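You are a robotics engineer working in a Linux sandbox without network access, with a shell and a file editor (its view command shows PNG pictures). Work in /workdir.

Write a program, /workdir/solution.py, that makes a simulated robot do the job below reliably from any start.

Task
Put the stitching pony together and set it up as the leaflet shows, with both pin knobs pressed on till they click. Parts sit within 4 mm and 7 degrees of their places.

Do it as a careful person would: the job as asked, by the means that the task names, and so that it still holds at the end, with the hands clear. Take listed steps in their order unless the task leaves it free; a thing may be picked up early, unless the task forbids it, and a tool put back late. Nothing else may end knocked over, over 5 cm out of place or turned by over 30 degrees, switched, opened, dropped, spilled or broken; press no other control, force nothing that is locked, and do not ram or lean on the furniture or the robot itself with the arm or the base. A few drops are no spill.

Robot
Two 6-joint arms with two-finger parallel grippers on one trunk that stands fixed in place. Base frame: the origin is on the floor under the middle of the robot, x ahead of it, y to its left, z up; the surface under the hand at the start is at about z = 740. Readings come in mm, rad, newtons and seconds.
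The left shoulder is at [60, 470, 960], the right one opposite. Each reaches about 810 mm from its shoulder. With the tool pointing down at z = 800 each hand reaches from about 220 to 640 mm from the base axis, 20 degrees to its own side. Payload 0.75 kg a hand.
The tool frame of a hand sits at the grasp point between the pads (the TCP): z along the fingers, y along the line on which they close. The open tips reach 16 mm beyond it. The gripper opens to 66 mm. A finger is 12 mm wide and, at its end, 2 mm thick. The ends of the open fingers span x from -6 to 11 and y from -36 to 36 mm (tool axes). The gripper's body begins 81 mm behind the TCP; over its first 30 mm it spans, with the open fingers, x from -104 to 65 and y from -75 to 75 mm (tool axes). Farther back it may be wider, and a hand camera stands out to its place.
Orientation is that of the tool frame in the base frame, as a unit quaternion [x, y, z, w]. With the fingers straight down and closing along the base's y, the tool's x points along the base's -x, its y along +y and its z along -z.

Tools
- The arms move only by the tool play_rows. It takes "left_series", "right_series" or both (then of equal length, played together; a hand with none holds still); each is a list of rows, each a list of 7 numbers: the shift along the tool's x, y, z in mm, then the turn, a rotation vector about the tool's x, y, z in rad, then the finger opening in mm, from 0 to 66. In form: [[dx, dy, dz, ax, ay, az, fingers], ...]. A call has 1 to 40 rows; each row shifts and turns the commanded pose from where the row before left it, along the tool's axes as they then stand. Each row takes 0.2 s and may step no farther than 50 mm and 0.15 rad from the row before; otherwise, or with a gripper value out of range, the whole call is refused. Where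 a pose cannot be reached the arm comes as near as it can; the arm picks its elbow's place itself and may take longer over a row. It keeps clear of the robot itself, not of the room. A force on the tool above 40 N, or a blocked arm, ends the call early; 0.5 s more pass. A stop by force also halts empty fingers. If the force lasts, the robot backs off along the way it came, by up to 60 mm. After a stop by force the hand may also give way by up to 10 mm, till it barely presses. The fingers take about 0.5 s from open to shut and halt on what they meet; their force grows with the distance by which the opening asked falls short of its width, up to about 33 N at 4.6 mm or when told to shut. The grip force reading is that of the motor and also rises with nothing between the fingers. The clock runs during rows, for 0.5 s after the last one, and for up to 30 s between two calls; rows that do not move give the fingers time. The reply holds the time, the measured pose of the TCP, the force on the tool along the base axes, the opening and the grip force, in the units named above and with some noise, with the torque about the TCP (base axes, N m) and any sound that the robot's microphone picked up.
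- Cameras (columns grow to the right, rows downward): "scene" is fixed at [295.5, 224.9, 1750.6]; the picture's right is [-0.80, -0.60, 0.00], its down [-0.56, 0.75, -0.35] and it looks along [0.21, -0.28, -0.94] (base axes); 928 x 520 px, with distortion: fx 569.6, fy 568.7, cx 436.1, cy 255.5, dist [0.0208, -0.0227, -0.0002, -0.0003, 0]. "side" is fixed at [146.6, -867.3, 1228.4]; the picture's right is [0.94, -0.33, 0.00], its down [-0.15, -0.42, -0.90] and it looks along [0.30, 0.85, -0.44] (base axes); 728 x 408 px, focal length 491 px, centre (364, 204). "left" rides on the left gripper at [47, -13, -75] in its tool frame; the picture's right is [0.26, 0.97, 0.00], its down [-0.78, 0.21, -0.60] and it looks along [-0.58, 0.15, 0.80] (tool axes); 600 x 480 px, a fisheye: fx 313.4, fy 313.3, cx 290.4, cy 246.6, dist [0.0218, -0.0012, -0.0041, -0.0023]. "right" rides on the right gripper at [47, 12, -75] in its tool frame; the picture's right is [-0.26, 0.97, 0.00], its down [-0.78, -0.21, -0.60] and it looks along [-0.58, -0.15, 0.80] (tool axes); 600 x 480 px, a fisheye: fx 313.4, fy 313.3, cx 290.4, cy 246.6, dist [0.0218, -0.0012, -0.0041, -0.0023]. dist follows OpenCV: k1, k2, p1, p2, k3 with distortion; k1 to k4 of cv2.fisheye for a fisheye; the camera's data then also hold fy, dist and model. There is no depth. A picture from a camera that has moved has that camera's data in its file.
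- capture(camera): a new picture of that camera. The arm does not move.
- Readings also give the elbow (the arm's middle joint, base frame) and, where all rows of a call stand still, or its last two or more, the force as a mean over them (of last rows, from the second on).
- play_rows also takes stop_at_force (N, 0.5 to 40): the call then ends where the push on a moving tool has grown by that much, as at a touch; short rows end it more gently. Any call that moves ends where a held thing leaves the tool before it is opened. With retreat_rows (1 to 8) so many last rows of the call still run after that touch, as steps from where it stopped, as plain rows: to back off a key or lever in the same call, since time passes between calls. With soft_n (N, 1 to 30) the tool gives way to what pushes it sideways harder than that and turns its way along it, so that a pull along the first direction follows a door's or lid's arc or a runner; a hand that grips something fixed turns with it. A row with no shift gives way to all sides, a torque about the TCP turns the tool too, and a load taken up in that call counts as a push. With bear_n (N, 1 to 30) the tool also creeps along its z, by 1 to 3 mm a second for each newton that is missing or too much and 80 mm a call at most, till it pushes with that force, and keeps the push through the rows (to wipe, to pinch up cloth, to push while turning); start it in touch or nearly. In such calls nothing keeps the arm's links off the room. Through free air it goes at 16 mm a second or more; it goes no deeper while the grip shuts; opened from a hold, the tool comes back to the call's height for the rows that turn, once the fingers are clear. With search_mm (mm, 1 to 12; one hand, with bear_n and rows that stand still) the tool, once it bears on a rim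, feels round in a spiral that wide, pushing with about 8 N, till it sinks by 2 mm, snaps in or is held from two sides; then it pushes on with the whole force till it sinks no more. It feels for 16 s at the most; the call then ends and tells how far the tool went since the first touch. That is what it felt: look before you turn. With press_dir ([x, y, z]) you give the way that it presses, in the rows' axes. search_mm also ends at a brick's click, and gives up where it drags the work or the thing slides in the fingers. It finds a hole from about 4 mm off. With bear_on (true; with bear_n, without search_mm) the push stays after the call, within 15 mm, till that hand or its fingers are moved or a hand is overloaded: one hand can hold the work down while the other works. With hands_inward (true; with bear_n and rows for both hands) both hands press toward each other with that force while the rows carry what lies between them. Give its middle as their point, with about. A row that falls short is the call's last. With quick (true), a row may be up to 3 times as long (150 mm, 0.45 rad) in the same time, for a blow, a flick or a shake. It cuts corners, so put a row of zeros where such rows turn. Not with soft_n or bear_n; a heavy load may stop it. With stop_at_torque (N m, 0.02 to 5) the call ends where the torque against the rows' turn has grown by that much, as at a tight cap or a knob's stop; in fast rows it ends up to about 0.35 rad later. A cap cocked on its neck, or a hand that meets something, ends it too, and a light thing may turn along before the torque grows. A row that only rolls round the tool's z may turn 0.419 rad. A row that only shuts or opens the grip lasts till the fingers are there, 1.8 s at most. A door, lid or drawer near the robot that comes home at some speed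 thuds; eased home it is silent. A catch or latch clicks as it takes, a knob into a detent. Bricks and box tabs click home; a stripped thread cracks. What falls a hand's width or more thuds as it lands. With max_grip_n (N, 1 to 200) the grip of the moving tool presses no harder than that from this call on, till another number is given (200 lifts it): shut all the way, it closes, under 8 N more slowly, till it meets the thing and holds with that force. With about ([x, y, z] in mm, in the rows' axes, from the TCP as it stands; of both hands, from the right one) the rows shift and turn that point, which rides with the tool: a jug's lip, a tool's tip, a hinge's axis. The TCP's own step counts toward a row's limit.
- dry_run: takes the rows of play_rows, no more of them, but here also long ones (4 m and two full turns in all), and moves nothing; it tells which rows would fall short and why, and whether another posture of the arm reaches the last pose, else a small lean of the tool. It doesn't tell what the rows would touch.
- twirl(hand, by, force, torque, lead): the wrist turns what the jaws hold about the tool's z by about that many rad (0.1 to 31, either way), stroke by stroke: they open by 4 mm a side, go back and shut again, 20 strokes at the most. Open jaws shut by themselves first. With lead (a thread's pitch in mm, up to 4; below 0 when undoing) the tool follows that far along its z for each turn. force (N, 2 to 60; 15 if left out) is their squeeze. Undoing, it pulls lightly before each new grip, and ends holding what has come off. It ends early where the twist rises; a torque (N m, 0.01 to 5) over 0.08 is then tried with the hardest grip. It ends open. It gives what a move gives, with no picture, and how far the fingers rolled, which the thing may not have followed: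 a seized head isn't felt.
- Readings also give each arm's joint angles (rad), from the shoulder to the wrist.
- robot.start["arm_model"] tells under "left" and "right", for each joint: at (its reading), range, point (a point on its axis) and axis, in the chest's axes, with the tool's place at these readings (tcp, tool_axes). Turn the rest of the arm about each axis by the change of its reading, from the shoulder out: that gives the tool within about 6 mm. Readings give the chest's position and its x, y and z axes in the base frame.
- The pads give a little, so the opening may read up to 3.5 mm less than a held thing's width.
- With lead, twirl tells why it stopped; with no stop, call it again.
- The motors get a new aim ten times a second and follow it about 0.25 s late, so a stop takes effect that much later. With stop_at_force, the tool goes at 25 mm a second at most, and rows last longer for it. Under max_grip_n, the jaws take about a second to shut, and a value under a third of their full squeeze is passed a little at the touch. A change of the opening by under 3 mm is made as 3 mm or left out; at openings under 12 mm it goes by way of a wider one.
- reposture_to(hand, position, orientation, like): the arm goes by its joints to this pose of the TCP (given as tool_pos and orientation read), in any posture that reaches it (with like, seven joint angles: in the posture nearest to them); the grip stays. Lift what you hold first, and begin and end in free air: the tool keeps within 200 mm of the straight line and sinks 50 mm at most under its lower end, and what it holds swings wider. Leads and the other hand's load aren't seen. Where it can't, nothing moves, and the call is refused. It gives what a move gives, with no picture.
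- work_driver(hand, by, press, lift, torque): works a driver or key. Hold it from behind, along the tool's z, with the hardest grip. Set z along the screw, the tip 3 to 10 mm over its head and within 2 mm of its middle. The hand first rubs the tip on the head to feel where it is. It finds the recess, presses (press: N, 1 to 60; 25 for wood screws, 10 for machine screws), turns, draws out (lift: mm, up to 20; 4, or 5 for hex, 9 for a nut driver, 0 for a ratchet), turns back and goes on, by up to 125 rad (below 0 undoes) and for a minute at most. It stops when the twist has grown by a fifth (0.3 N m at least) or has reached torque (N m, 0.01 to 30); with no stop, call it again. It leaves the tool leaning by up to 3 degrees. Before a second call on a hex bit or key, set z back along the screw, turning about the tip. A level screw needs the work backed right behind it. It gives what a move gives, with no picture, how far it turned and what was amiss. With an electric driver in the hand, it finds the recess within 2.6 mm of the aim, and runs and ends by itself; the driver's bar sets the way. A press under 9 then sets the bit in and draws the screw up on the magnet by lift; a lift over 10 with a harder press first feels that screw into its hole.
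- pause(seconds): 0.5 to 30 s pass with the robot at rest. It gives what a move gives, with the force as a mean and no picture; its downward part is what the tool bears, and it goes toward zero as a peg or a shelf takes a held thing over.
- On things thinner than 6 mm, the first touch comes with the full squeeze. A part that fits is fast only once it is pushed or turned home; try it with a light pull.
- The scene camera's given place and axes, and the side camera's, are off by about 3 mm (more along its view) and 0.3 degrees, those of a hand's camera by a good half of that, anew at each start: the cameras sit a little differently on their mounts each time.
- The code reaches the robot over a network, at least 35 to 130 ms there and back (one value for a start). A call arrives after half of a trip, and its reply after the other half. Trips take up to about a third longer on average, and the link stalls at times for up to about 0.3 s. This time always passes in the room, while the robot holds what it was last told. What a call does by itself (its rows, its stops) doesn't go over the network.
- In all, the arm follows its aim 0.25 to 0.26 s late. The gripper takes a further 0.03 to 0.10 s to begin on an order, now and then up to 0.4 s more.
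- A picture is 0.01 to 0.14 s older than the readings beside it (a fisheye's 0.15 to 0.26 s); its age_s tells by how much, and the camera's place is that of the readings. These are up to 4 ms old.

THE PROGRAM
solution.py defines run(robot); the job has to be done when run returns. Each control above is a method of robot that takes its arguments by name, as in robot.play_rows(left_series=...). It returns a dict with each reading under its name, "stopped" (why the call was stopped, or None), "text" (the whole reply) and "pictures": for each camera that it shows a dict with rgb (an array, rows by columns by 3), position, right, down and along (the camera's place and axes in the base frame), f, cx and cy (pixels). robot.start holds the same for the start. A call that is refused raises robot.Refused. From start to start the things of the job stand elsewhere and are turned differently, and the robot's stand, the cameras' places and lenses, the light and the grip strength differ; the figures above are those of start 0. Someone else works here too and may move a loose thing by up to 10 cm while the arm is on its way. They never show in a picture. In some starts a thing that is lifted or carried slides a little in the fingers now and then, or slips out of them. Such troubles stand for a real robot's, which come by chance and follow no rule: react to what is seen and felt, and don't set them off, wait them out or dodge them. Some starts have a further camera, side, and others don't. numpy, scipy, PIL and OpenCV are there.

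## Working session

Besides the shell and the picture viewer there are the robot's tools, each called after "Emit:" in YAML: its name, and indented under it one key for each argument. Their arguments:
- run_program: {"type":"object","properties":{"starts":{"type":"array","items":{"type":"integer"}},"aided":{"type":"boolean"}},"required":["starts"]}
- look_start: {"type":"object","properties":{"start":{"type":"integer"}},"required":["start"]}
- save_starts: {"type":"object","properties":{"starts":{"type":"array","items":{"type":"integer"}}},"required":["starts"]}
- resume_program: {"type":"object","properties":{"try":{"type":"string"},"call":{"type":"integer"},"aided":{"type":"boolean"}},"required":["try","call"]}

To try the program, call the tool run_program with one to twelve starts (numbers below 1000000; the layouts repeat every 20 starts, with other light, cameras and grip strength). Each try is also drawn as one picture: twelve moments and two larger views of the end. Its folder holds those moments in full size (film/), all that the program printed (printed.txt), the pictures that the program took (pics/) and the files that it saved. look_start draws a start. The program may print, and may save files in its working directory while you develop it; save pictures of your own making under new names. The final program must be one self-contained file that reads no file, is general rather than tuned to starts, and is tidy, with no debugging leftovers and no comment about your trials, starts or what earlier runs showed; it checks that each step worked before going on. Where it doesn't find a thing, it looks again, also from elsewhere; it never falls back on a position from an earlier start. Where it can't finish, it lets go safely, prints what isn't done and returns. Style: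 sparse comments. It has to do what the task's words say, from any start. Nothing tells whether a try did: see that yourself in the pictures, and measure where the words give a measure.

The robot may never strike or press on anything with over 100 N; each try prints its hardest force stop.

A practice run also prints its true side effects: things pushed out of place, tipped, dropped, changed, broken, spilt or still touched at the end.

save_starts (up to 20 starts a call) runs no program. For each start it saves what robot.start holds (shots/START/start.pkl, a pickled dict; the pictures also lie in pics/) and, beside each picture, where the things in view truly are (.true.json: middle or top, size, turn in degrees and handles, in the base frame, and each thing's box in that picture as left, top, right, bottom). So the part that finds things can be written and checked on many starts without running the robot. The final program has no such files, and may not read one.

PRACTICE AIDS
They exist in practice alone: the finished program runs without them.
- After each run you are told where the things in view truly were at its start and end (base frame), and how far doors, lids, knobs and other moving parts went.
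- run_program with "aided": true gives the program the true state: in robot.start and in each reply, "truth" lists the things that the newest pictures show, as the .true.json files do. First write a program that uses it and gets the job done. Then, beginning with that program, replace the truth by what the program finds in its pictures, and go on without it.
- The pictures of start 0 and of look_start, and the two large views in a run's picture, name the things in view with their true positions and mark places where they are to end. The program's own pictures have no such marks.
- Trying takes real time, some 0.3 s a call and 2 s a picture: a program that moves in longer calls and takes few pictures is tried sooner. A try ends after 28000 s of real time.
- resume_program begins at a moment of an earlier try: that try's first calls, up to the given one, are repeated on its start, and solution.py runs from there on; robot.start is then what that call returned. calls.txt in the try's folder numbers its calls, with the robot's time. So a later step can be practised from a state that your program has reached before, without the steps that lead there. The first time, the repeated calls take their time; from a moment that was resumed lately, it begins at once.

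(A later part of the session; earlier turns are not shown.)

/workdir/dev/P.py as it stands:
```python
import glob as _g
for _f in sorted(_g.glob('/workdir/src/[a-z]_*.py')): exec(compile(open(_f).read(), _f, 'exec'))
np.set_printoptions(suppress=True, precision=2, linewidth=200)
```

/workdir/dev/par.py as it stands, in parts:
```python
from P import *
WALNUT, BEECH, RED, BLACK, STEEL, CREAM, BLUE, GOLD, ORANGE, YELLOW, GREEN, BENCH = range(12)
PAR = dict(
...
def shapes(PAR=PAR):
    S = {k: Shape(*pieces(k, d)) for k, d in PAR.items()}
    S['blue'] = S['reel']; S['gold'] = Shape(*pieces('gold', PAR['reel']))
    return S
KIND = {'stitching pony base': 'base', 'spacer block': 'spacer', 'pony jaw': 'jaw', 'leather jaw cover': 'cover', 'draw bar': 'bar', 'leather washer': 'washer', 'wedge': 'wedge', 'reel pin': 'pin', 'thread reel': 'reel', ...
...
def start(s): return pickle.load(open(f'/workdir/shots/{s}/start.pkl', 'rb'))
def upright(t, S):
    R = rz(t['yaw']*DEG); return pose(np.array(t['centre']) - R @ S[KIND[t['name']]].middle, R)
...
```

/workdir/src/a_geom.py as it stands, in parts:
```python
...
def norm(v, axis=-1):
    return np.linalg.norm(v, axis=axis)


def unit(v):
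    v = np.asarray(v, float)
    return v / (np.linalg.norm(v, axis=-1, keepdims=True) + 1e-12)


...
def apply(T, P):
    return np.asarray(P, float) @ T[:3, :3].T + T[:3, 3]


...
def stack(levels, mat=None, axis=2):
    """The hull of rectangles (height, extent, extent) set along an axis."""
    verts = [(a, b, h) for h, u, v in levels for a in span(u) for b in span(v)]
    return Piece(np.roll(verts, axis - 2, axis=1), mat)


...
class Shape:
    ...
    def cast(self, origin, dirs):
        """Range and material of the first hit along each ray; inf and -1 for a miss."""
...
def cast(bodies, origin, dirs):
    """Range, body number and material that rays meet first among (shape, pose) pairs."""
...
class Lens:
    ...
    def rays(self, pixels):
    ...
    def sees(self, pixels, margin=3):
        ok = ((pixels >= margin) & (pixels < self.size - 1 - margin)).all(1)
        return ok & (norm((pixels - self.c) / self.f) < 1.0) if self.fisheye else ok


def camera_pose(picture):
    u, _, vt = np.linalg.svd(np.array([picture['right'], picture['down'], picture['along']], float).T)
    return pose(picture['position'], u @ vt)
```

```bash
cd /workdir; cat > src/c_view.py <<'E'
# ---------------------------------------------------------------- pictures

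BINS = np.array([44, 44, 30])
FEATURE_LO = np.array([-.55, -1.5, -2.3])
FEATURE_HI = np.array([1.35, .95, .75])


def colour_features(rgb, grey):
    c = np.log(np.asarray(rgb, np.float32) / grey.astype(np.float32) + np.float32(.08)) - np.float32(np.log(1.08))
    return np.stack([c[..., 0] - c[..., 1], c[..., 2] - c[..., 1], c[..., 1]], -1)


def colour_table():
    """The chance of each material for every bin of the colour features."""
    axes = [FEATURE_LO[i] + (np.arange(BINS[i]) + .5) * (FEATURE_HI[i] - FEATURE_LO[i]) / BINS[i] for i in range(3)]
    grid = np.stack(np.meshgrid(*axes, indexing='ij'), -1).reshape(-1, 3)
    density = np.zeros((BENCH + 1, len(grid)))
    for mat, blobs in COLOURS.items():
        for mean, spread, slope in blobs:
            d = grid - mean
            d[:, :2] -= d[:, 2:] * slope
            density[mat] += (1 + ((d / spread) ** 2).sum(1) / 10) ** -6.5 / np.prod(spread) / len(blobs)
    return (density / (density.sum(0) + .15)).astype(np.float32)


COLOUR_TABLE = colour_table()


class View:
    """One picture with its lens and, for each pixel, the chance of each material."""

    def __init__(self, name, picture, grey=None):
        self.name, self.lens, self.nominal = name, Lens(picture), camera_pose(picture)
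        self.rgb = np.ascontiguousarray(picture['rgb'])
        self.image = cv2.GaussianBlur(self.rgb.astype(np.float32), (0, 0), .6)
        self.grey = self._bench_grey(grey)
        bins = (colour_features(self.image, self.grey) - FEATURE_LO) * (BINS / (FEATURE_HI - FEATURE_LO))
        bins = np.clip(bins.astype(np.int32), 0, BINS - 1)
        self.bins = ((bins[..., 0] * BINS[1] + bins[..., 1]) * BINS[2] + bins[..., 2]).astype(np.uint16)

    def _bench_grey(self, known):
        spots = np.stack(np.meshgrid(np.arange(270, 700, 9.), np.arange(-450, 240, 9.), [TABLE]), -1).reshape(-1, 3)
        uv = self.lens.project(apply(inv(self.nominal), spots))
        uv = uv[self.lens.sees(uv)].astype(int)
        uv = uv[np.unique(uv // 6, axis=0, return_index=True)[1]]
        for c in (self.image[uv[:, 1], uv[:, 0]], self.image[::8, ::8].reshape(-1, 3)):
            c = c[(c.max(1) < 1.45 * c.min(1)) & (c.min(1) > 35)]
            if len(c) > 60:
                c = c[c[:, 1] > .62 * np.percentile(c[:, 1], 85)]
                tint = c / c[:, 1:2]
                return np.median(c[norm(tint - np.median(tint, 0)) <= np.median(norm(tint - np.median(tint, 0)))], 0)
            if known is not None:
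                return known
        return np.full(3, 140.)

    def chance(self, mat, uv=None):
        if uv is None:
            return COLOUR_TABLE[mat][self.bins]
        u = np.clip(np.rint(uv[..., 0]).astype(int), 0, self.lens.size[0] - 1)
        v = np.clip(np.rint(uv[..., 1]).astype(int), 0, self.lens.size[1] - 1)
        return COLOUR_TABLE[mat, self.bins[v, u]]

    def find_edges(self, uv, normal, mat, spread):
        """Offset (px) along each normal to the likeliest edge, and its strength; mat is what lies behind it or -1."""
        reach = min(2.5 * spread.max() + 4, 40)
        step = .5 if reach < 12 else 1.
        s = np.arange(-np.ceil(reach), np.ceil(reach) + .1, step)
        line = (uv[:, None] + s[:, None] * normal[:, None]).astype(np.float32)
        side = (normal[:, None, ::-1] * [1, -1]).astype(np.float32)
        profile = sum(cv2.remap(self.image, line + k * side, None, cv2.INTER_LINEAR, borderMode=cv2.BORDER_REPLICATE)
                      for k in np.float32([-1, 0, 1])) / 3
        n = int(1 / step)
        rise = np.zeros(profile.shape[:2], np.float32)
        rise[:, n:-n] = norm(profile[:, 2 * n:] - profile[:, :-2 * n])
        strength = rise / (.25 * self.grey.mean() + .75 * cv2.blur(profile.mean(2), (4 * n + 1, 1)))
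        peak = np.zeros(rise.shape, bool)
        peak[:, 1:-1] = (rise[:, 1:-1] >= rise[:, :-2]) & (rise[:, 1:-1] > rise[:, 2:])
        m = 3 * n
        filled = cv2.blur(self.chance(np.maximum(mat, 0)[:, None], line), (m | 1, 1))
        drop = np.zeros_like(filled)
        k = m // 2 + n
        drop[:, k:-k] = filled[:, :-2 * k] - filled[:, 2 * k:]
        floor = np.clip(.5 / spread ** 2, .02, .25)[:, None]
        fits = np.where(mat[:, None] < 0, 1, floor + (1 - floor) * np.clip(drop, 0, 1))
        score = peak * np.sqrt(np.minimum(strength, 1.)) * fits * np.exp(-.5 * (s / spread[:, None]) ** 2)
        best, rows = np.clip(score.argmax(1), 1, len(s) - 2), np.arange(len(uv))
        a, b, c = rise[rows, best - 1], rise[rows, best], rise[rows, best + 1]
        offset = s[best] + step * np.clip(.5 * (a - c) / np.minimum(a - 2 * b + c, -1e-6), -.5, .5)
        found = peak[rows, best] & (np.abs(offset) < 2.5 * spread + 1)
        return offset, strength[rows, best] * found, drop[rows, best] * found


class Outline:
    """The edge points of one body that a camera can see."""

    def __init__(self, view, camera, bodies, k, spacing=3., blockers=()):
        shape, T = bodies[k]
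        to_camera = inv(camera) @ T
        eye = inv(to_camera)[:3, 3]
        sight = shape.points - eye
        rng = norm(sight)
        sight /= rng[:, None]
        f1, f2 = (shape.n1 * sight).sum(1), (shape.n2 * sight).sum(1)
        across = np.cross(shape.tangent, sight)
        keep = np.where(shape.smooth, (f1 * f2 < 0) & ~shape.hollow, np.minimum(f1, f2) < 0)
        keep |= ~shape.smooth & (shape.crease != 90) & ((shape.outward * sight).sum(1) < .2)
        keep &= shape.rank * spacing < shape.gap * norm(across) * view.lens.f[0] / rng
        i = np.flatnonzero(keep)
        P = apply(to_camera, shape.points[i])
        i = i[view.lens.sees(view.lens.project(P), 5) & (P[:, 2] > 10)]
        self.body, self.total = k, len(i)
        self.index, self.mat, self.crease = i, np.zeros(0, int), np.zeros(0)
        self.points = self.tangent = np.zeros((0, 3))
        if not len(i):
            return
        across = unit(across[i] * np.where((across[i] * shape.outward[i]).sum(1) < 0, -1, 1)[:, None])
        pixel = (rng[i] / view.lens.f[0])[:, None]
        spots = np.vstack([shape.points[i] + a * pixel * across for a in (0, -1.2, 2)])
        depth, who, mat = (a.reshape(3, -1) for a in cast(bodies, camera[:3, 3], unit(spots - eye) @ T[:3, :3].T))
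        seen = (depth[0] > rng[i] - .8) & ~((who[1:] != k) & (depth[1:] < rng[i] - 3)).any(0) & (who[1] == k)
        self.total = int((seen | (who[1] != k) & (who[1] >= 0)).sum())
        if len(blockers):
            seen &= (cast(blockers, camera[:3, 3], sight[i] @ T[:3, :3].T)[0] > rng[i])
        behind = np.where((mat[1] != mat[2]) & (mat[1] != STEEL), mat[1], -1)
        sharp = (who[2] != k) | (np.abs(depth[2] - depth[1]) > 8 * pixel[:, 0]) | (mat[1] != mat[2])
        self.index, self.mat = i[seen], behind[seen]
        self.crease = np.where(sharp, 90, shape.crease[i])[seen]
        self.points = shape.points[self.index]
        self.tangent = np.cross(sight[i], across)[seen]

    def project(self, lens, to_camera):
        """Pixels, outward normals, and how each pixel moves along its normal with the point in the camera frame."""
        P = apply(to_camera, self.points)
        uv = lens.project(P)
        J = np.stack([(lens.project(P + .05 * e) - uv) / .05 for e in np.eye(3)], -1)
        along = unit((J @ (self.tangent @ to_camera[:3, :3].T)[:, :, None])[..., 0])
        normal = along[:, ::-1] * [1, -1]
        return uv, normal, (normal[:, None] @ J)[:, 0], P
E
cat > src/b_parts.py <<'E'
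WALNUT, BEECH, RED, BLACK, STEEL, CREAM, BLUE, GOLD, ORANGE, YELLOW, GREEN, BENCH = range(12)
COLOURS = {BENCH: [((0,0,0),(.1,.1,.1),(0,0))]}
E
cd dev; cat > col.py <<'E'
from par import *
NAMES='WALNUT, BEECH, RED, BLACK, STEEL, CREAM, BLUE, GOLD, ORANGE, YELLOW, GREEN, BENCH'.split(', ')
def labels(v, C, bodies, step=1, er=2, blockers=()):
    W,H=v.lens.size; g=np.stack(np.meshgrid(np.arange(0,W,step),np.arange(0,H,step)),-1)
    d=v.lens.rays(g.reshape(-1,2))@C[:3,:3].T
    mat=np.concatenate([cast(bodies,C[:3,3],d[i:i+20000])[2] for i in range(0,len(d),20000)])
    p=C[:3,3]+d*((740-C[2,3])/np.minimum(d[:,2],-1e-6))[:,None]
    mat[(mat<0)&(p[:,0]>270)&(p[:,0]<660)&(p[:,1]>-330)&(p[:,1]<520)]=BENCH
    if len(blockers): mat[np.concatenate([cast(blockers,C[:3,3],d[i:i+20000])[1] for i in range(0,len(d),20000)])>=0]=-1
    mat[~v.lens.sees(g.reshape(-1,2))]=-1
    mat=mat.reshape(g.shape[:2]); F=colour_features(v.image[::step,::step],v.grey); out={}
    for m in range(12):
        k=cv2.erode((mat==m).astype(np.uint8),np.ones((2*er+1,)*2,np.uint8))>0
        if k.any(): out[m]=F[k]
    return out
def gmm(X,K,rng,it=40):
    X=X.astype(float); o=np.argsort(X[:,2]); r=np.zeros((len(X),K))
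    for k,i in enumerate(np.array_split(o,K)): r[i,k]=1
    u=np.ones_like(r)
    for _ in range(it):
        out=[];D=[]
        for k in range(K):
            w=r[:,k]*u[:,k]; mu=w@X/w.sum(); d=X-mu; sl=(w*d[:,2])@d[:,:2]/(w@d[:,2]**2)
            d[:,:2]-=d[:,2:]*sl; sd=np.sqrt(w@d**2/r[:,k].sum()+np.array([.012,.012,.05])**2)
            m=((d/sd)**2).sum(1); u[:,k]=8/(5+m); D.append((1+m/5)**-4/sd.prod()*r[:,k].mean()); out.append((mu,sd,sl,r[:,k].mean()))
        D=np.array(D).T; r=D/D.sum(1,keepdims=True)
    return out
def fmt(C):
    t=lambda a:'('+', '.join(('%.2f'%x).replace('0.','.',1) if abs(x)<.995 else '%.2f'%x for x in a)+')'
    return 'COLOURS = {\n'+''.join(f'    {NAMES[m]}: ['+(',\n'+' '*(7+len(NAMES[m]))).join('('+', '.join(t(a) for a in b[:3])+')' for b in bl)+'],\n' for m,bl in C.items())+'}\n'
E
python3 - <<'E'
from col import *
S=shapes(); rng=np.random.default_rng(0); D={}
for s in range(20):
    d=start(s)
    for c in('scene','side'):
        pic=d['pictures'][c]; v=View(c,pic); C=v.nominal; B=[]
        T=[t for t in json.load(open(f'../shots/{s}/pics/000_{c}.true.json'))['things'] if t['tilt']==0 and 'box' in t and t['name']!='pony jaw']
        for t in T:
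            k=KIND[t['name']]
            if k=='reel':
                f=colour_features(v.image[t['box'][1]:t['box'][3],t['box'][0]:t['box'][2]],v.grey).reshape(-1,3)
                if len(f) and (f[:,1]<-.5).mean()>.02: k='gold'
            B.append((S[k],upright(t,S)))
        for m,x in labels(v,C,B,1,1 if c=='side' else 2).items(): D.setdefault(m,[]).append(x[rng.choice(len(x),200)])
        F=colour_features(v.image,v.grey).reshape(-1,3); g=F[(F[:,0]<-.15)&(F[:,1]<-.05)]
        D.setdefault(GREEN,[]).append(g[rng.choice(len(g),200)])
C={}
for m in sorted(D):
    if m==STEEL: continue
    X=np.vstack(D[m])
    if m!=BENCH and m!=BLACK and m!=CREAM: X=X[norm(X[:,:2])>.1]
    C[m]=gmm(X,2 if m in(BENCH,) else 1,rng)
print(fmt(C))
open('../src/b_parts.py','w').write(', '.join(NAMES)+' = range(12)\n'+fmt(C))
E
python3 - <<'E'
from col import *
pal=np.array([(40,60,110),(120,190,255),(0,0,255),(0,0,0),(255,0,255),(255,255,255),(255,0,0),(0,140,170),(0,110,255),(0,255,255),(0,180,0),(140,140,140)],np.float32)
def show(v):
    P=COLOUR_TABLE[:,v.bins]; return (np.tensordot(P,pal,(0,0))+(1-P.sum(0))[...,None]*[255,0,255]).astype(np.uint8)
L=pickle.load(open('../runs/008_start2/log.pkl','rb'))
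a=[show(View('x',L[i]['pic'])) for i in (18,34,11)]
b=[show(View('x',start(i)['pictures']['scene']))[:,:900] for i in (0,18)]
cv2.imwrite('../v/a.png',np.vstack([np.hstack(a),np.hstack(b)]))
E
```

```text
COLOURS = {
    WALNUT: [((.26, -.14, -.66), (.04, .04, .29), (-.10, .13))],
    BEECH: [((.22, -.29, -.06), (.03, .04, .20), (-.05, .06))],
    RED: [((.71, -.09, -1.02), (.14, .03, .38), (-.19, .09))],
    BLACK: [((.03, -.01, -1.02), (.03, .03, .45), (-.05, .05))],
    CREAM: [((.02, -.07, .26), (.03, .04, .22), (-.03, -.01))],
    BLUE: [((-.20, .32, -1.17), (.08, .08, .15), (.28, -.42))],
    GOLD: [((.25, -.81, -.61), (.05, .25, .15), (-.15, .69))],
    ORANGE: [((.53, -.38, -.71), (.10, .12, .30), (-.21, .23))],
    YELLOW: [((.13, -.52, -.02), (.04, .11, .37), (-.10, .11))],
    GREEN: [((-.30, -.23, -.23), (.06, .05, .22), (-.17, -.05))],
    BENCH: [((-.04, -.18, -.42), (.20, .10, .39), (.03, -.06)),
            ((.00, .00, -.04), (.02, .02, .23), (.02, -.03))],
}
```

View /workdir/v/a.png

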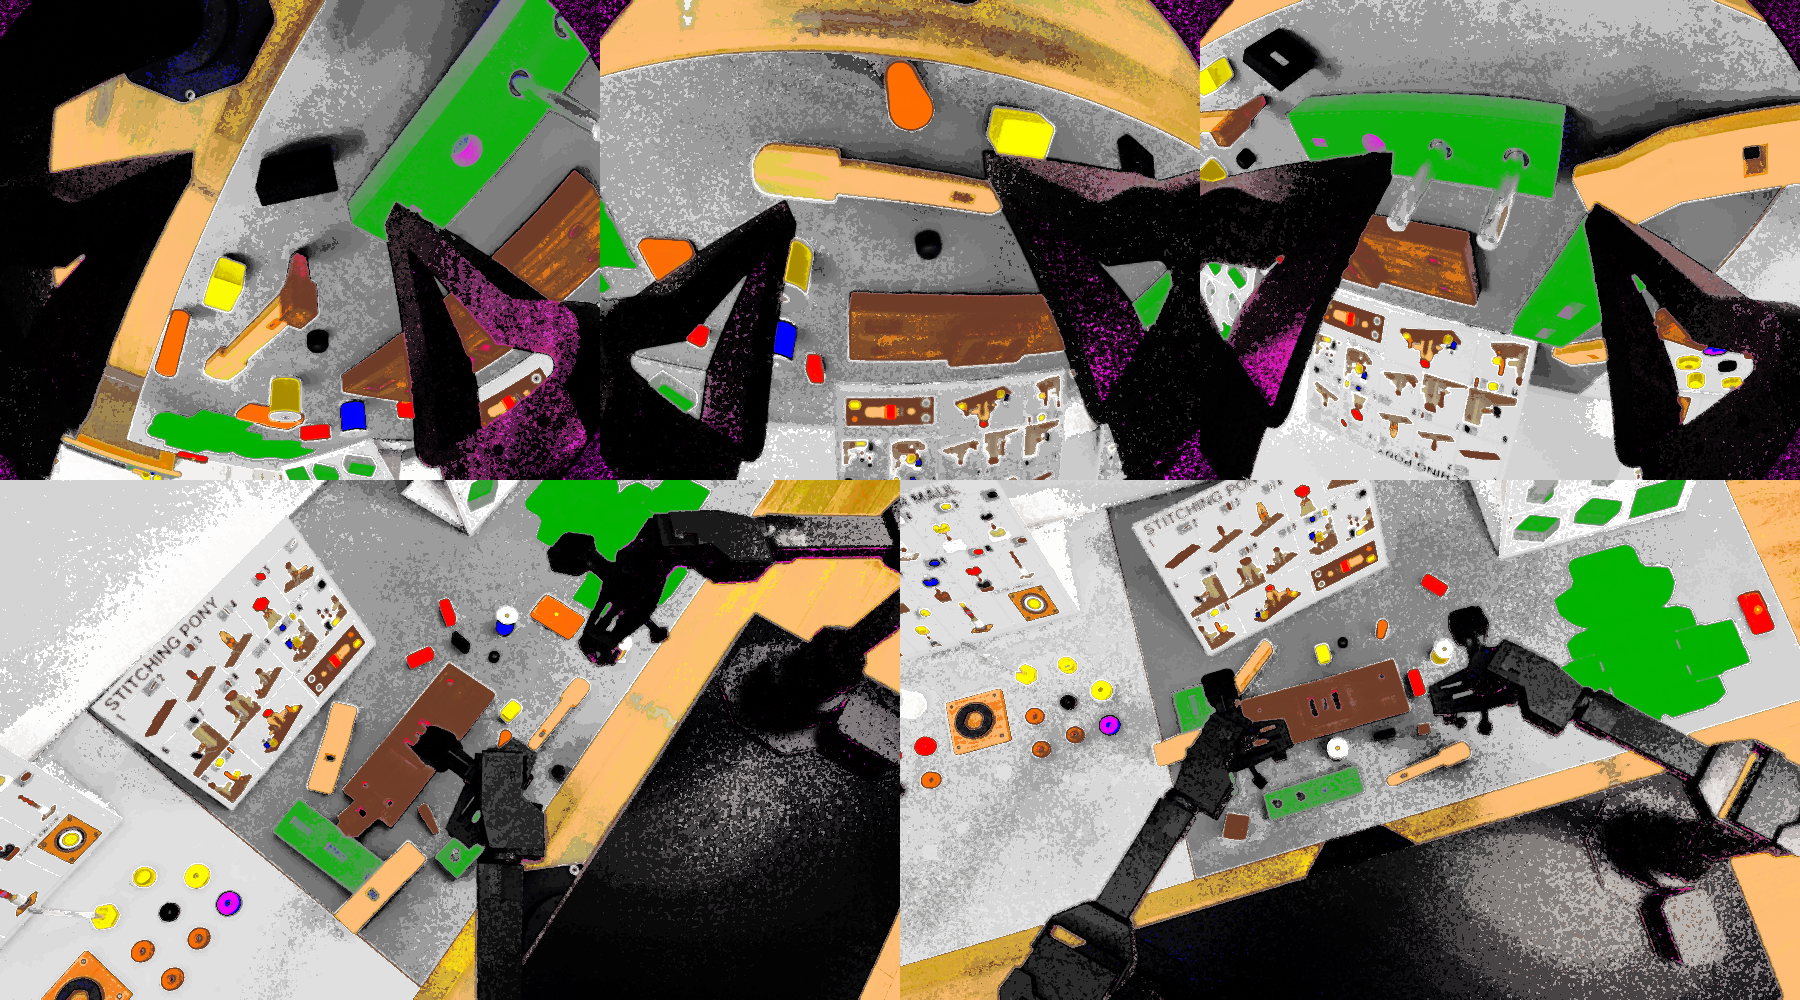

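```bash
cd /workdir; ls; wc -l src/* dev/*; ls runs v | head -100
```

```text
dev
pics
runs
shots
solution.py
src
start0
v
    283 src/a_geom.py
     15 src/b_parts.py
    138 src/c_view.py
      3 dev/P.py
      0 dev/__pycache__
      3 dev/build.py
     30 dev/col.py
     88 dev/kin.py
     63 dev/par.py
    623 total
runs:
002_start0
003_start0
004_start8
005_start8
006_start8
007_start8
008_start0
008_start12
008_start2

v:
a.png
b.png
c.png
m0.png
m1.png
m2.png
m3.png
m4.pngwc: dev/__pycache__: Is a directory
```

```bash
cd /workdir; cat src/a_geom.py src/b_parts.py src/c_view.py
```

```text
"""Assembles the stitching pony: model-based tracking of all parts, regrasp planning, compliant insertion."""
import itertools

import cv2
import numpy as np
from scipy.spatial import ConvexHull
from scipy.spatial.transform import Rotation

DEG = np.pi / 180
HANDS = ('left', 'right')
TABLE = 740.0
EX, EY, EZ = np.eye(3)


# ---------------------------------------------------------------- poses

def norm(v, axis=-1):
    return np.linalg.norm(v, axis=axis)


def unit(v):
    v = np.asarray(v, float)
    return v / (np.linalg.norm(v, axis=-1, keepdims=True) + 1e-12)


def skew(v):
    return np.array([[0, -v[2], v[1]], [v[2], 0, -v[0]], [-v[1], v[0], 0]], float)


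def rot(v):
    return cv2.Rodrigues(np.asarray(v, float))[0]


def rotvec(R):
    return Rotation.from_matrix(R[:3, :3]).as_rotvec()


def angle(R):
    return np.arccos(np.clip((np.trace(R[:3, :3]) - 1) / 2, -1, 1))


def rx(a):
    return rot(EX * a)


def ry(a):
    c, s = np.cos(a), np.sin(a)
    return np.array([[c, 0, s], [0, 1, 0], [-s, 0, c]])


def rz(a):
    c, s = np.cos(a), np.sin(a)
    return np.array([[c, -s, 0], [s, c, 0], [0, 0, 1]])


def turn_onto(a, b):
    """The smallest rotation that takes direction a to direction b."""
    a, b = unit(a), unit(b)
    c = np.cross(a, b)
    if norm(c) < 1e-9:
        return np.eye(3) if a @ b > 0 else rot(unit(np.cross(a, [.3, .5, .8])) * np.pi)
    return rot(unit(c) * np.arctan2(norm(c), a @ b))


def pose(p=(0, 0, 0), R=None):
    T = np.eye(4)
    T[:3, 3] = p
    if R is not None:
        T[:3, :3] = R
    return T


def inv(T):
    return pose(-T[:3, :3].T @ T[:3, 3], T[:3, :3].T)


def apply(T, P):
    return np.asarray(P, float) @ T[:3, :3].T + T[:3, 3]


def shifted(T, d):
    return pose(T[:3, 3] + d, T[:3, :3])


def nudge(T, d):
    """T moved by the shift d[:3] and the turn d[3:], both in its own axes."""
    return T @ pose(d[:3], rot(d[3:]))


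def between(A, B):
    D = inv(A) @ B
    return np.r_[D[:3, 3], rotvec(D)]


def blend(A, B, t):
    return nudge(A, between(A, B) * t)


def adjoint(T):
    """Takes a small motion of frame T, in its own axes, to the same motion of the parent frame."""
    A = np.zeros((6, 6))
    A[:3, :3] = A[3:, 3:] = T[:3, :3]
    A[:3, 3:] = skew(T[:3, 3]) @ T[:3, :3]
    return A


# ---------------------------------------------------------------- solids

class Piece:
    """A convex solid; without a material it is cut out of the others."""

    def __init__(self, verts, mat=None):
        self.verts, self.mat = np.array(verts, float), mat
        planes = []
        for e in ConvexHull(self.verts).equations:
            if not any(np.abs(e - q).max() < 1e-5 for q in planes):
                planes.append(e)
        self.planes = np.array(planes)
        on = np.abs(self.verts @ self.planes[:, :3].T + self.planes[:, 3]) < 1e-4
        shared = on.astype(int) @ on.T
        self.edges = [(i, j, *np.flatnonzero(on[i] & on[j])[:2]) for i, j in zip(*np.nonzero(np.triu(shared, 1) >= 2))]


def span(r):
    return (-r / 2, r / 2) if np.isscalar(r) else r


def box(x, y, z, mat=None):
    return Piece(list(itertools.product(span(x), span(y), span(z))), mat)


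def stack(levels, mat=None, axis=2):
    """The hull of rectangles (height, extent, extent) set along an axis."""
    verts = [(a, b, h) for h, u, v in levels for a in span(u) for b in span(v)]
    return Piece(np.roll(verts, axis - 2, axis=1), mat)


def lathe(profile, mat=None, at=(0, 0), sides=28):
    t = np.arange(sides) * 2 * np.pi / sides
    k = 2 / (1 + np.cos(np.pi / sides))
    return Piece([(at[0] + k * r * np.cos(a), at[1] + k * r * np.sin(a), z) for z, r in profile for a in t], mat)


def cylinder(r, z0, z1, mat=None, at=(0, 0)):
    return lathe([(z0, r), (z1, r)], mat, at)


class Shape:
    """Convex pieces less cut-outs, with points sampled along the edges that result."""

    def __init__(self, *pieces, step=1.5):
        self.pieces = pieces
        self.planes = np.vstack([p.planes for p in pieces])
        self.first = np.cumsum([0] + [len(p.planes) for p in pieces[:-1]])
        self.solid = np.array([p.mat is not None for p in pieces])
        self.mats = np.array([-1 if p.mat is None else p.mat for p in pieces])
        self.verts = np.vstack([p.verts for p in pieces if p.mat is not None])
        self.lo, self.hi = self.verts.min(0), self.verts.max(0)
        self.middle = (self.lo + self.hi) / 2
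        self.radius = norm(self.verts - self.middle).max()
        self.hull = self.verts[ConvexHull(self.verts).vertices]
        self._sample(step)

    def _sample(self, step):
        rows = []
        for k, p in enumerate(self.pieces):
            sign = 1 if self.solid[k] else -1
            for e, (i, j, f, g) in enumerate(p.edges):
                a, b = p.verts[i], p.verts[j]
                n = max(1, int(norm(b - a) / step))
                for m in range(n):
                    t = (m + .5) / n
                    rows.append([*(a + t * (b - a)), *unit(b - a), *(sign * p.planes[f, :3]), *(sign * p.planes[g, :3]),
                                 norm(b - a) / n, k, e, t])
        rows = np.array(rows)
        P, tangent, n1, n2 = np.split(rows[:, :12], 4, axis=1)
        around = (np.arange(24) + .37) * np.pi / 12
        ring = n1[:, None] * np.cos(around)[:, None] + np.cross(tangent, n1)[:, None] * np.sin(around)[:, None]
        inside = self.distance((P[:, None] + .05 * ring).reshape(-1, 3)).reshape(len(P), 24) < 0
        count = inside.sum(1)
        smooth = (n1 * n2).sum(1) > np.cos(20 * DEG)
        keep = (count > 0) & (count < 24) & (smooth | (count != 12))
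        keep[keep] = np.isin(np.arange(keep.sum()), np.unique(P[keep].round(2), axis=0, return_index=True)[1])
        self.points, self.tangent, self.n1, self.n2 = P[keep], tangent[keep], n1[keep], n2[keep]
        self.origin, self.gap = rows[keep, 13:], rows[keep, 12]
        self.smooth = (smooth & (np.abs(count - 12) <= 2))[keep]
        self.outward = -unit((ring * inside[:, :, None]).sum(1))[keep]
        self.crease = np.abs(count[keep] - 12) * 15
        self.hollow = count[keep] > 13
        self.rank = (np.arange(keep.sum()) * .6180339887) % 1
        skin = self.points[~self.hollow]
        self.skin = np.vstack([self.hull, skin[np.unique((skin / 3.5).round(), axis=0, return_index=True)[1]]])

    def distance(self, P):
        """Signed distance of points from the solid; a lower bound near its edges."""
        d = np.maximum.reduceat(P @ self.planes[:, :3].T + self.planes[:, 3], self.first, axis=1)
        out = d[:, self.solid].min(1)
        return out if self.solid.all() else np.maximum(out, -d[:, ~self.solid].min(1) + 1e-3)

    def cast(self, origin, dirs):
        """Range and material of the first hit along each ray; inf and -1 for a miss."""
        slope = (dirs @ self.planes[:, :3].T).astype(np.float32)
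        slope[np.abs(slope) < 1e-7] = 1e-7
        t = -(self.planes[:, :3] @ origin + self.planes[:, 3]).astype(np.float32) / slope
        enter = np.maximum(np.maximum.reduceat(np.where(slope < 0, t, -1e6), self.first, axis=1), 0)
        leave = np.minimum.reduceat(np.where(slope > 0, t, 1e6), self.first, axis=1)
        hit = enter < leave
        if self.solid.all():
            depth = np.where(hit, enter, np.inf)
            k = depth.argmin(1)
            depth = depth.min(1)
            return depth, np.where(np.isfinite(depth), self.mats[k], -1)
        depth = np.where(hit, np.where(self.solid, enter, leave), np.inf)
        probe = depth[:, :, None] + .03
        within = (enter[:, None] < probe) & (probe < leave[:, None])
        depth[~within[:, :, self.solid].any(2) | within[:, :, ~self.solid].any(2)] = np.inf
        k, rays = depth.argmin(1), np.arange(len(dirs))
        mat = self.mats[(within[rays, k] & self.solid).argmax(1)]
        depth = depth[rays, k]
        return depth, np.where(np.isfinite(depth), mat, -1)


def cast(bodies, origin, dirs):
    """Range, body number and material that rays meet first among (shape, pose) pairs."""
    depth, who, mat = np.full(len(dirs), np.inf), np.full(len(dirs), -1), np.full(len(dirs), -1)
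    for k, (shape, T) in enumerate(bodies):
        to = apply(T, shape.middle) - origin
        reach = to @ to - shape.radius ** 2
        rays = np.flatnonzero(dirs @ to > np.sqrt(reach)) if reach > 0 else np.arange(len(dirs))
        if len(rays):
            d, m = shape.cast(apply(inv(T), origin), dirs[rays] @ T[:3, :3])
            nearer = d < depth[rays]
            rays = rays[nearer]
            depth[rays], who[rays], mat[rays] = d[nearer], k, m[nearer]
    return depth, who, mat


# ---------------------------------------------------------------- lenses

class Lens:
    def __init__(self, picture):
        self.f = np.array([picture['f'], picture.get('fy', picture['f'])], float)
        self.c = np.array([picture['cx'], picture['cy']], float)
        self.k = np.r_[np.array(picture.get('dist', ()), float), np.zeros(5)][:5]
        self.fisheye = picture.get('model') == 'fisheye'
        self.size = np.array(picture['rgb'].shape[1::-1])

    def project(self, P):
        k = self.k
        if self.fisheye:
            r = np.hypot(P[:, 0], P[:, 1]) + 1e-9
            a = np.minimum(np.arctan2(r, P[:, 2]), 1.45)
            s = a * a
            m = P[:, :2] * (a * (1 + s * (k[0] + s * (k[1] + s * (k[2] + s * k[3])))) / r)[:, None]
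        else:
            m = P[:, :2] / np.maximum(P[:, 2:], 1.)
            x, y = m.T
            s = np.minimum(x * x + y * y, 1.5)
            m = m * (1 + s * (k[0] + s * (k[1] + s * k[4])))[:, None] + np.c_[
                2 * k[2] * x * y + k[3] * (s + 2 * x * x), k[2] * (s + 2 * y * y) + 2 * k[3] * x * y]
        return m * self.f + self.c

    def rays(self, pixels):
        k, m = self.k, (np.asarray(pixels, float).reshape(-1, 2) - self.c) / self.f
        if self.fisheye:
            r = a = np.minimum(norm(m), 1.35) + 1e-9
            for _ in range(4):
                s = a * a
                a = r / (1 + s * (k[0] + s * (k[1] + s * (k[2] + s * k[3]))))
            return np.c_[unit(m) * np.sin(a)[:, None], np.cos(a)]
        P = np.c_[m, np.ones(len(m))]
        for _ in range(4):
            P[:, :2] += m - (self.project(P) - self.c) / self.f
        return unit(P)

    def sees(self, pixels, margin=3):
        ok = ((pixels >= margin) & (pixels < self.size - 1 - margin)).all(1)
        return ok & (norm((pixels - self.c) / self.f) < 1.0) if self.fisheye else ok


def camera_pose(picture):
    u, _, vt = np.linalg.svd(np.array([picture['right'], picture['down'], picture['along']], float).T)
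    return pose(picture['position'], u @ vt)
WALNUT, BEECH, RED, BLACK, STEEL, CREAM, BLUE, GOLD, ORANGE, YELLOW, GREEN, BENCH = range(12)
COLOURS = {
    WALNUT: [((.26, -.14, -.66), (.04, .04, .29), (-.10, .13))],
    BEECH: [((.22, -.29, -.06), (.03, .04, .20), (-.05, .06))],
    RED: [((.71, -.09, -1.02), (.14, .03, .38), (-.19, .09))],
    BLACK: [((.03, -.01, -1.02), (.03, .03, .45), (-.05, .05))],
    CREAM: [((.02, -.07, .26), (.03, .04, .22), (-.03, -.01))],
    BLUE: [((-.20, .32, -1.17), (.08, .08, .15), (.28, -.42))],
    GOLD: [((.25, -.81, -.61), (.05, .25, .15), (-.15, .69))],
    ORANGE: [((.53, -.38, -.71), (.10, .12, .30), (-.21, .23))],
    YELLOW: [((.13, -.52, -.02), (.04, .11, .37), (-.10, .11))],
    GREEN: [((-.30, -.23, -.23), (.06, .05, .22), (-.17, -.05))],
    BENCH: [((-.04, -.18, -.42), (.20, .10, .39), (.03, -.06)),
            ((.00, .00, -.04), (.02, .02, .23), (.02, -.03))],
}
# ---------------------------------------------------------------- pictures

BINS = np.array([44, 44, 30])
FEATURE_LO = np.array([-.55, -1.5, -2.3])
FEATURE_HI = np.array([1.35, .95, .75])


def colour_features(rgb, grey):
    c = np.log(np.asarray(rgb, np.float32) / grey.astype(np.float32) + np.float32(.08)) - np.float32(np.log(1.08))
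    return np.stack([c[..., 0] - c[..., 1], c[..., 2] - c[..., 1], c[..., 1]], -1)


def colour_table():
    """The chance of each material for every bin of the colour features."""
    axes = [FEATURE_LO[i] + (np.arange(BINS[i]) + .5) * (FEATURE_HI[i] - FEATURE_LO[i]) / BINS[i] for i in range(3)]
    grid = np.stack(np.meshgrid(*axes, indexing='ij'), -1).reshape(-1, 3)
    density = np.zeros((BENCH + 1, len(grid)))
    for mat, blobs in COLOURS.items():
        for mean, spread, slope in blobs:
            d = grid - mean
            d[:, :2] -= d[:, 2:] * slope
            density[mat] += (1 + ((d / spread) ** 2).sum(1) / 10) ** -6.5 / np.prod(spread) / len(blobs)
    return (density / (density.sum(0) + .15)).astype(np.float32)


COLOUR_TABLE = colour_table()


class View:
    """One picture with its lens and, for each pixel, the chance of each material."""

    def __init__(self, name, picture, grey=None):
        self.name, self.lens, self.nominal = name, Lens(picture), camera_pose(picture)
        self.rgb = np.ascontiguousarray(picture['rgb'])
        self.image = cv2.GaussianBlur(self.rgb.astype(np.float32), (0, 0), .6)
        self.grey = self._bench_grey(grey)
        bins = (colour_features(self.image, self.grey) - FEATURE_LO) * (BINS / (FEATURE_HI - FEATURE_LO))
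        bins = np.clip(bins.astype(np.int32), 0, BINS - 1)
        self.bins = ((bins[..., 0] * BINS[1] + bins[..., 1]) * BINS[2] + bins[..., 2]).astype(np.uint16)

    def _bench_grey(self, known):
        spots = np.stack(np.meshgrid(np.arange(270, 700, 9.), np.arange(-450, 240, 9.), [TABLE]), -1).reshape(-1, 3)
        uv = self.lens.project(apply(inv(self.nominal), spots))
        uv = uv[self.lens.sees(uv)].astype(int)
        uv = uv[np.unique(uv // 6, axis=0, return_index=True)[1]]
        for c in (self.image[uv[:, 1], uv[:, 0]], self.image[::8, ::8].reshape(-1, 3)):
            c = c[(c.max(1) < 1.45 * c.min(1)) & (c.min(1) > 35)]
            if len(c) > 60:
                c = c[c[:, 1] > .62 * np.percentile(c[:, 1], 85)]
                tint = c / c[:, 1:2]
                return np.median(c[norm(tint - np.median(tint, 0)) <= np.median(norm(tint - np.median(tint, 0)))], 0)
            if known is not None:
                return known
        return np.full(3, 140.)

    def chance(self, mat, uv=None):
        if uv is None:
            return COLOUR_TABLE[mat][self.bins]
        u = np.clip(np.rint(uv[..., 0]).astype(int), 0, self.lens.size[0] - 1)
        v = np.clip(np.rint(uv[..., 1]).astype(int), 0, self.lens.size[1] - 1)
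        return COLOUR_TABLE[mat, self.bins[v, u]]

    def find_edges(self, uv, normal, mat, spread):
        """Offset (px) along each normal to the likeliest edge, and its strength; mat is what lies behind it or -1."""
        reach = min(2.5 * spread.max() + 4, 40)
        step = .5 if reach < 12 else 1.
        s = np.arange(-np.ceil(reach), np.ceil(reach) + .1, step)
        line = (uv[:, None] + s[:, None] * normal[:, None]).astype(np.float32)
        side = (normal[:, None, ::-1] * [1, -1]).astype(np.float32)
        profile = sum(cv2.remap(self.image, line + k * side, None, cv2.INTER_LINEAR, borderMode=cv2.BORDER_REPLICATE)
                      for k in np.float32([-1, 0, 1])) / 3
        n = int(1 / step)
        rise = np.zeros(profile.shape[:2], np.float32)
        rise[:, n:-n] = norm(profile[:, 2 * n:] - profile[:, :-2 * n])
        strength = rise / (.25 * self.grey.mean() + .75 * cv2.blur(profile.mean(2), (4 * n + 1, 1)))
        peak = np.zeros(rise.shape, bool)
        peak[:, 1:-1] = (rise[:, 1:-1] >= rise[:, :-2]) & (rise[:, 1:-1] > rise[:, 2:])
        m = 3 * n
        filled = cv2.blur(self.chance(np.maximum(mat, 0)[:, None], line), (m | 1, 1))
        drop = np.zeros_like(filled)
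        k = m // 2 + n
        drop[:, k:-k] = filled[:, :-2 * k] - filled[:, 2 * k:]
        floor = np.clip(.5 / spread ** 2, .02, .25)[:, None]
        fits = np.where(mat[:, None] < 0, 1, floor + (1 - floor) * np.clip(drop, 0, 1))
        score = peak * np.sqrt(np.minimum(strength, 1.)) * fits * np.exp(-.5 * (s / spread[:, None]) ** 2)
        best, rows = np.clip(score.argmax(1), 1, len(s) - 2), np.arange(len(uv))
        a, b, c = rise[rows, best - 1], rise[rows, best], rise[rows, best + 1]
        offset = s[best] + step * np.clip(.5 * (a - c) / np.minimum(a - 2 * b + c, -1e-6), -.5, .5)
        found = peak[rows, best] & (np.abs(offset) < 2.5 * spread + 1)
        return offset, strength[rows, best] * found, drop[rows, best] * found


class Outline:
    """The edge points of one body that a camera can see."""

    def __init__(self, view, camera, bodies, k, spacing=3., blockers=()):
        shape, T = bodies[k]
        to_camera = inv(camera) @ T
        eye = inv(to_camera)[:3, 3]
        sight = shape.points - eye
        rng = norm(sight)
        sight /= rng[:, None]
        f1, f2 = (shape.n1 * sight).sum(1), (shape.n2 * sight).sum(1)
        across = np.cross(shape.tangent, sight)
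        keep = np.where(shape.smooth, (f1 * f2 < 0) & ~shape.hollow, np.minimum(f1, f2) < 0)
        keep |= ~shape.smooth & (shape.crease != 90) & ((shape.outward * sight).sum(1) < .2)
        keep &= shape.rank * spacing < shape.gap * norm(across) * view.lens.f[0] / rng
        i = np.flatnonzero(keep)
        P = apply(to_camera, shape.points[i])
        i = i[view.lens.sees(view.lens.project(P), 5) & (P[:, 2] > 10)]
        self.body, self.total = k, len(i)
        self.index, self.mat, self.crease = i, np.zeros(0, int), np.zeros(0)
        self.points = self.tangent = np.zeros((0, 3))
        if not len(i):
            return
        across = unit(across[i] * np.where((across[i] * shape.outward[i]).sum(1) < 0, -1, 1)[:, None])
        pixel = (rng[i] / view.lens.f[0])[:, None]
        spots = np.vstack([shape.points[i] + a * pixel * across for a in (0, -1.2, 2)])
        depth, who, mat = (a.reshape(3, -1) for a in cast(bodies, camera[:3, 3], unit(spots - eye) @ T[:3, :3].T))
        seen = (depth[0] > rng[i] - .8) & ~((who[1:] != k) & (depth[1:] < rng[i] - 3)).any(0) & (who[1] == k)
        self.total = int((seen | (who[1] != k) & (who[1] >= 0)).sum())
        if len(blockers):
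            seen &= (cast(blockers, camera[:3, 3], sight[i] @ T[:3, :3].T)[0] > rng[i])
        behind = np.where((mat[1] != mat[2]) & (mat[1] != STEEL), mat[1], -1)
        sharp = (who[2] != k) | (np.abs(depth[2] - depth[1]) > 8 * pixel[:, 0]) | (mat[1] != mat[2])
        self.index, self.mat = i[seen], behind[seen]
        self.crease = np.where(sharp, 90, shape.crease[i])[seen]
        self.points = shape.points[self.index]
        self.tangent = np.cross(sight[i], across)[seen]

    def project(self, lens, to_camera):
        """Pixels, outward normals, and how each pixel moves along its normal with the point in the camera frame."""
        P = apply(to_camera, self.points)
        uv = lens.project(P)
        J = np.stack([(lens.project(P + .05 * e) - uv) / .05 for e in np.eye(3)], -1)
        along = unit((J @ (self.tangent @ to_camera[:3, :3].T)[:, :, None])[..., 0])
        normal = along[:, ::-1] * [1, -1]
        return uv, normal, (normal[:, None] @ J)[:, 0], P
```

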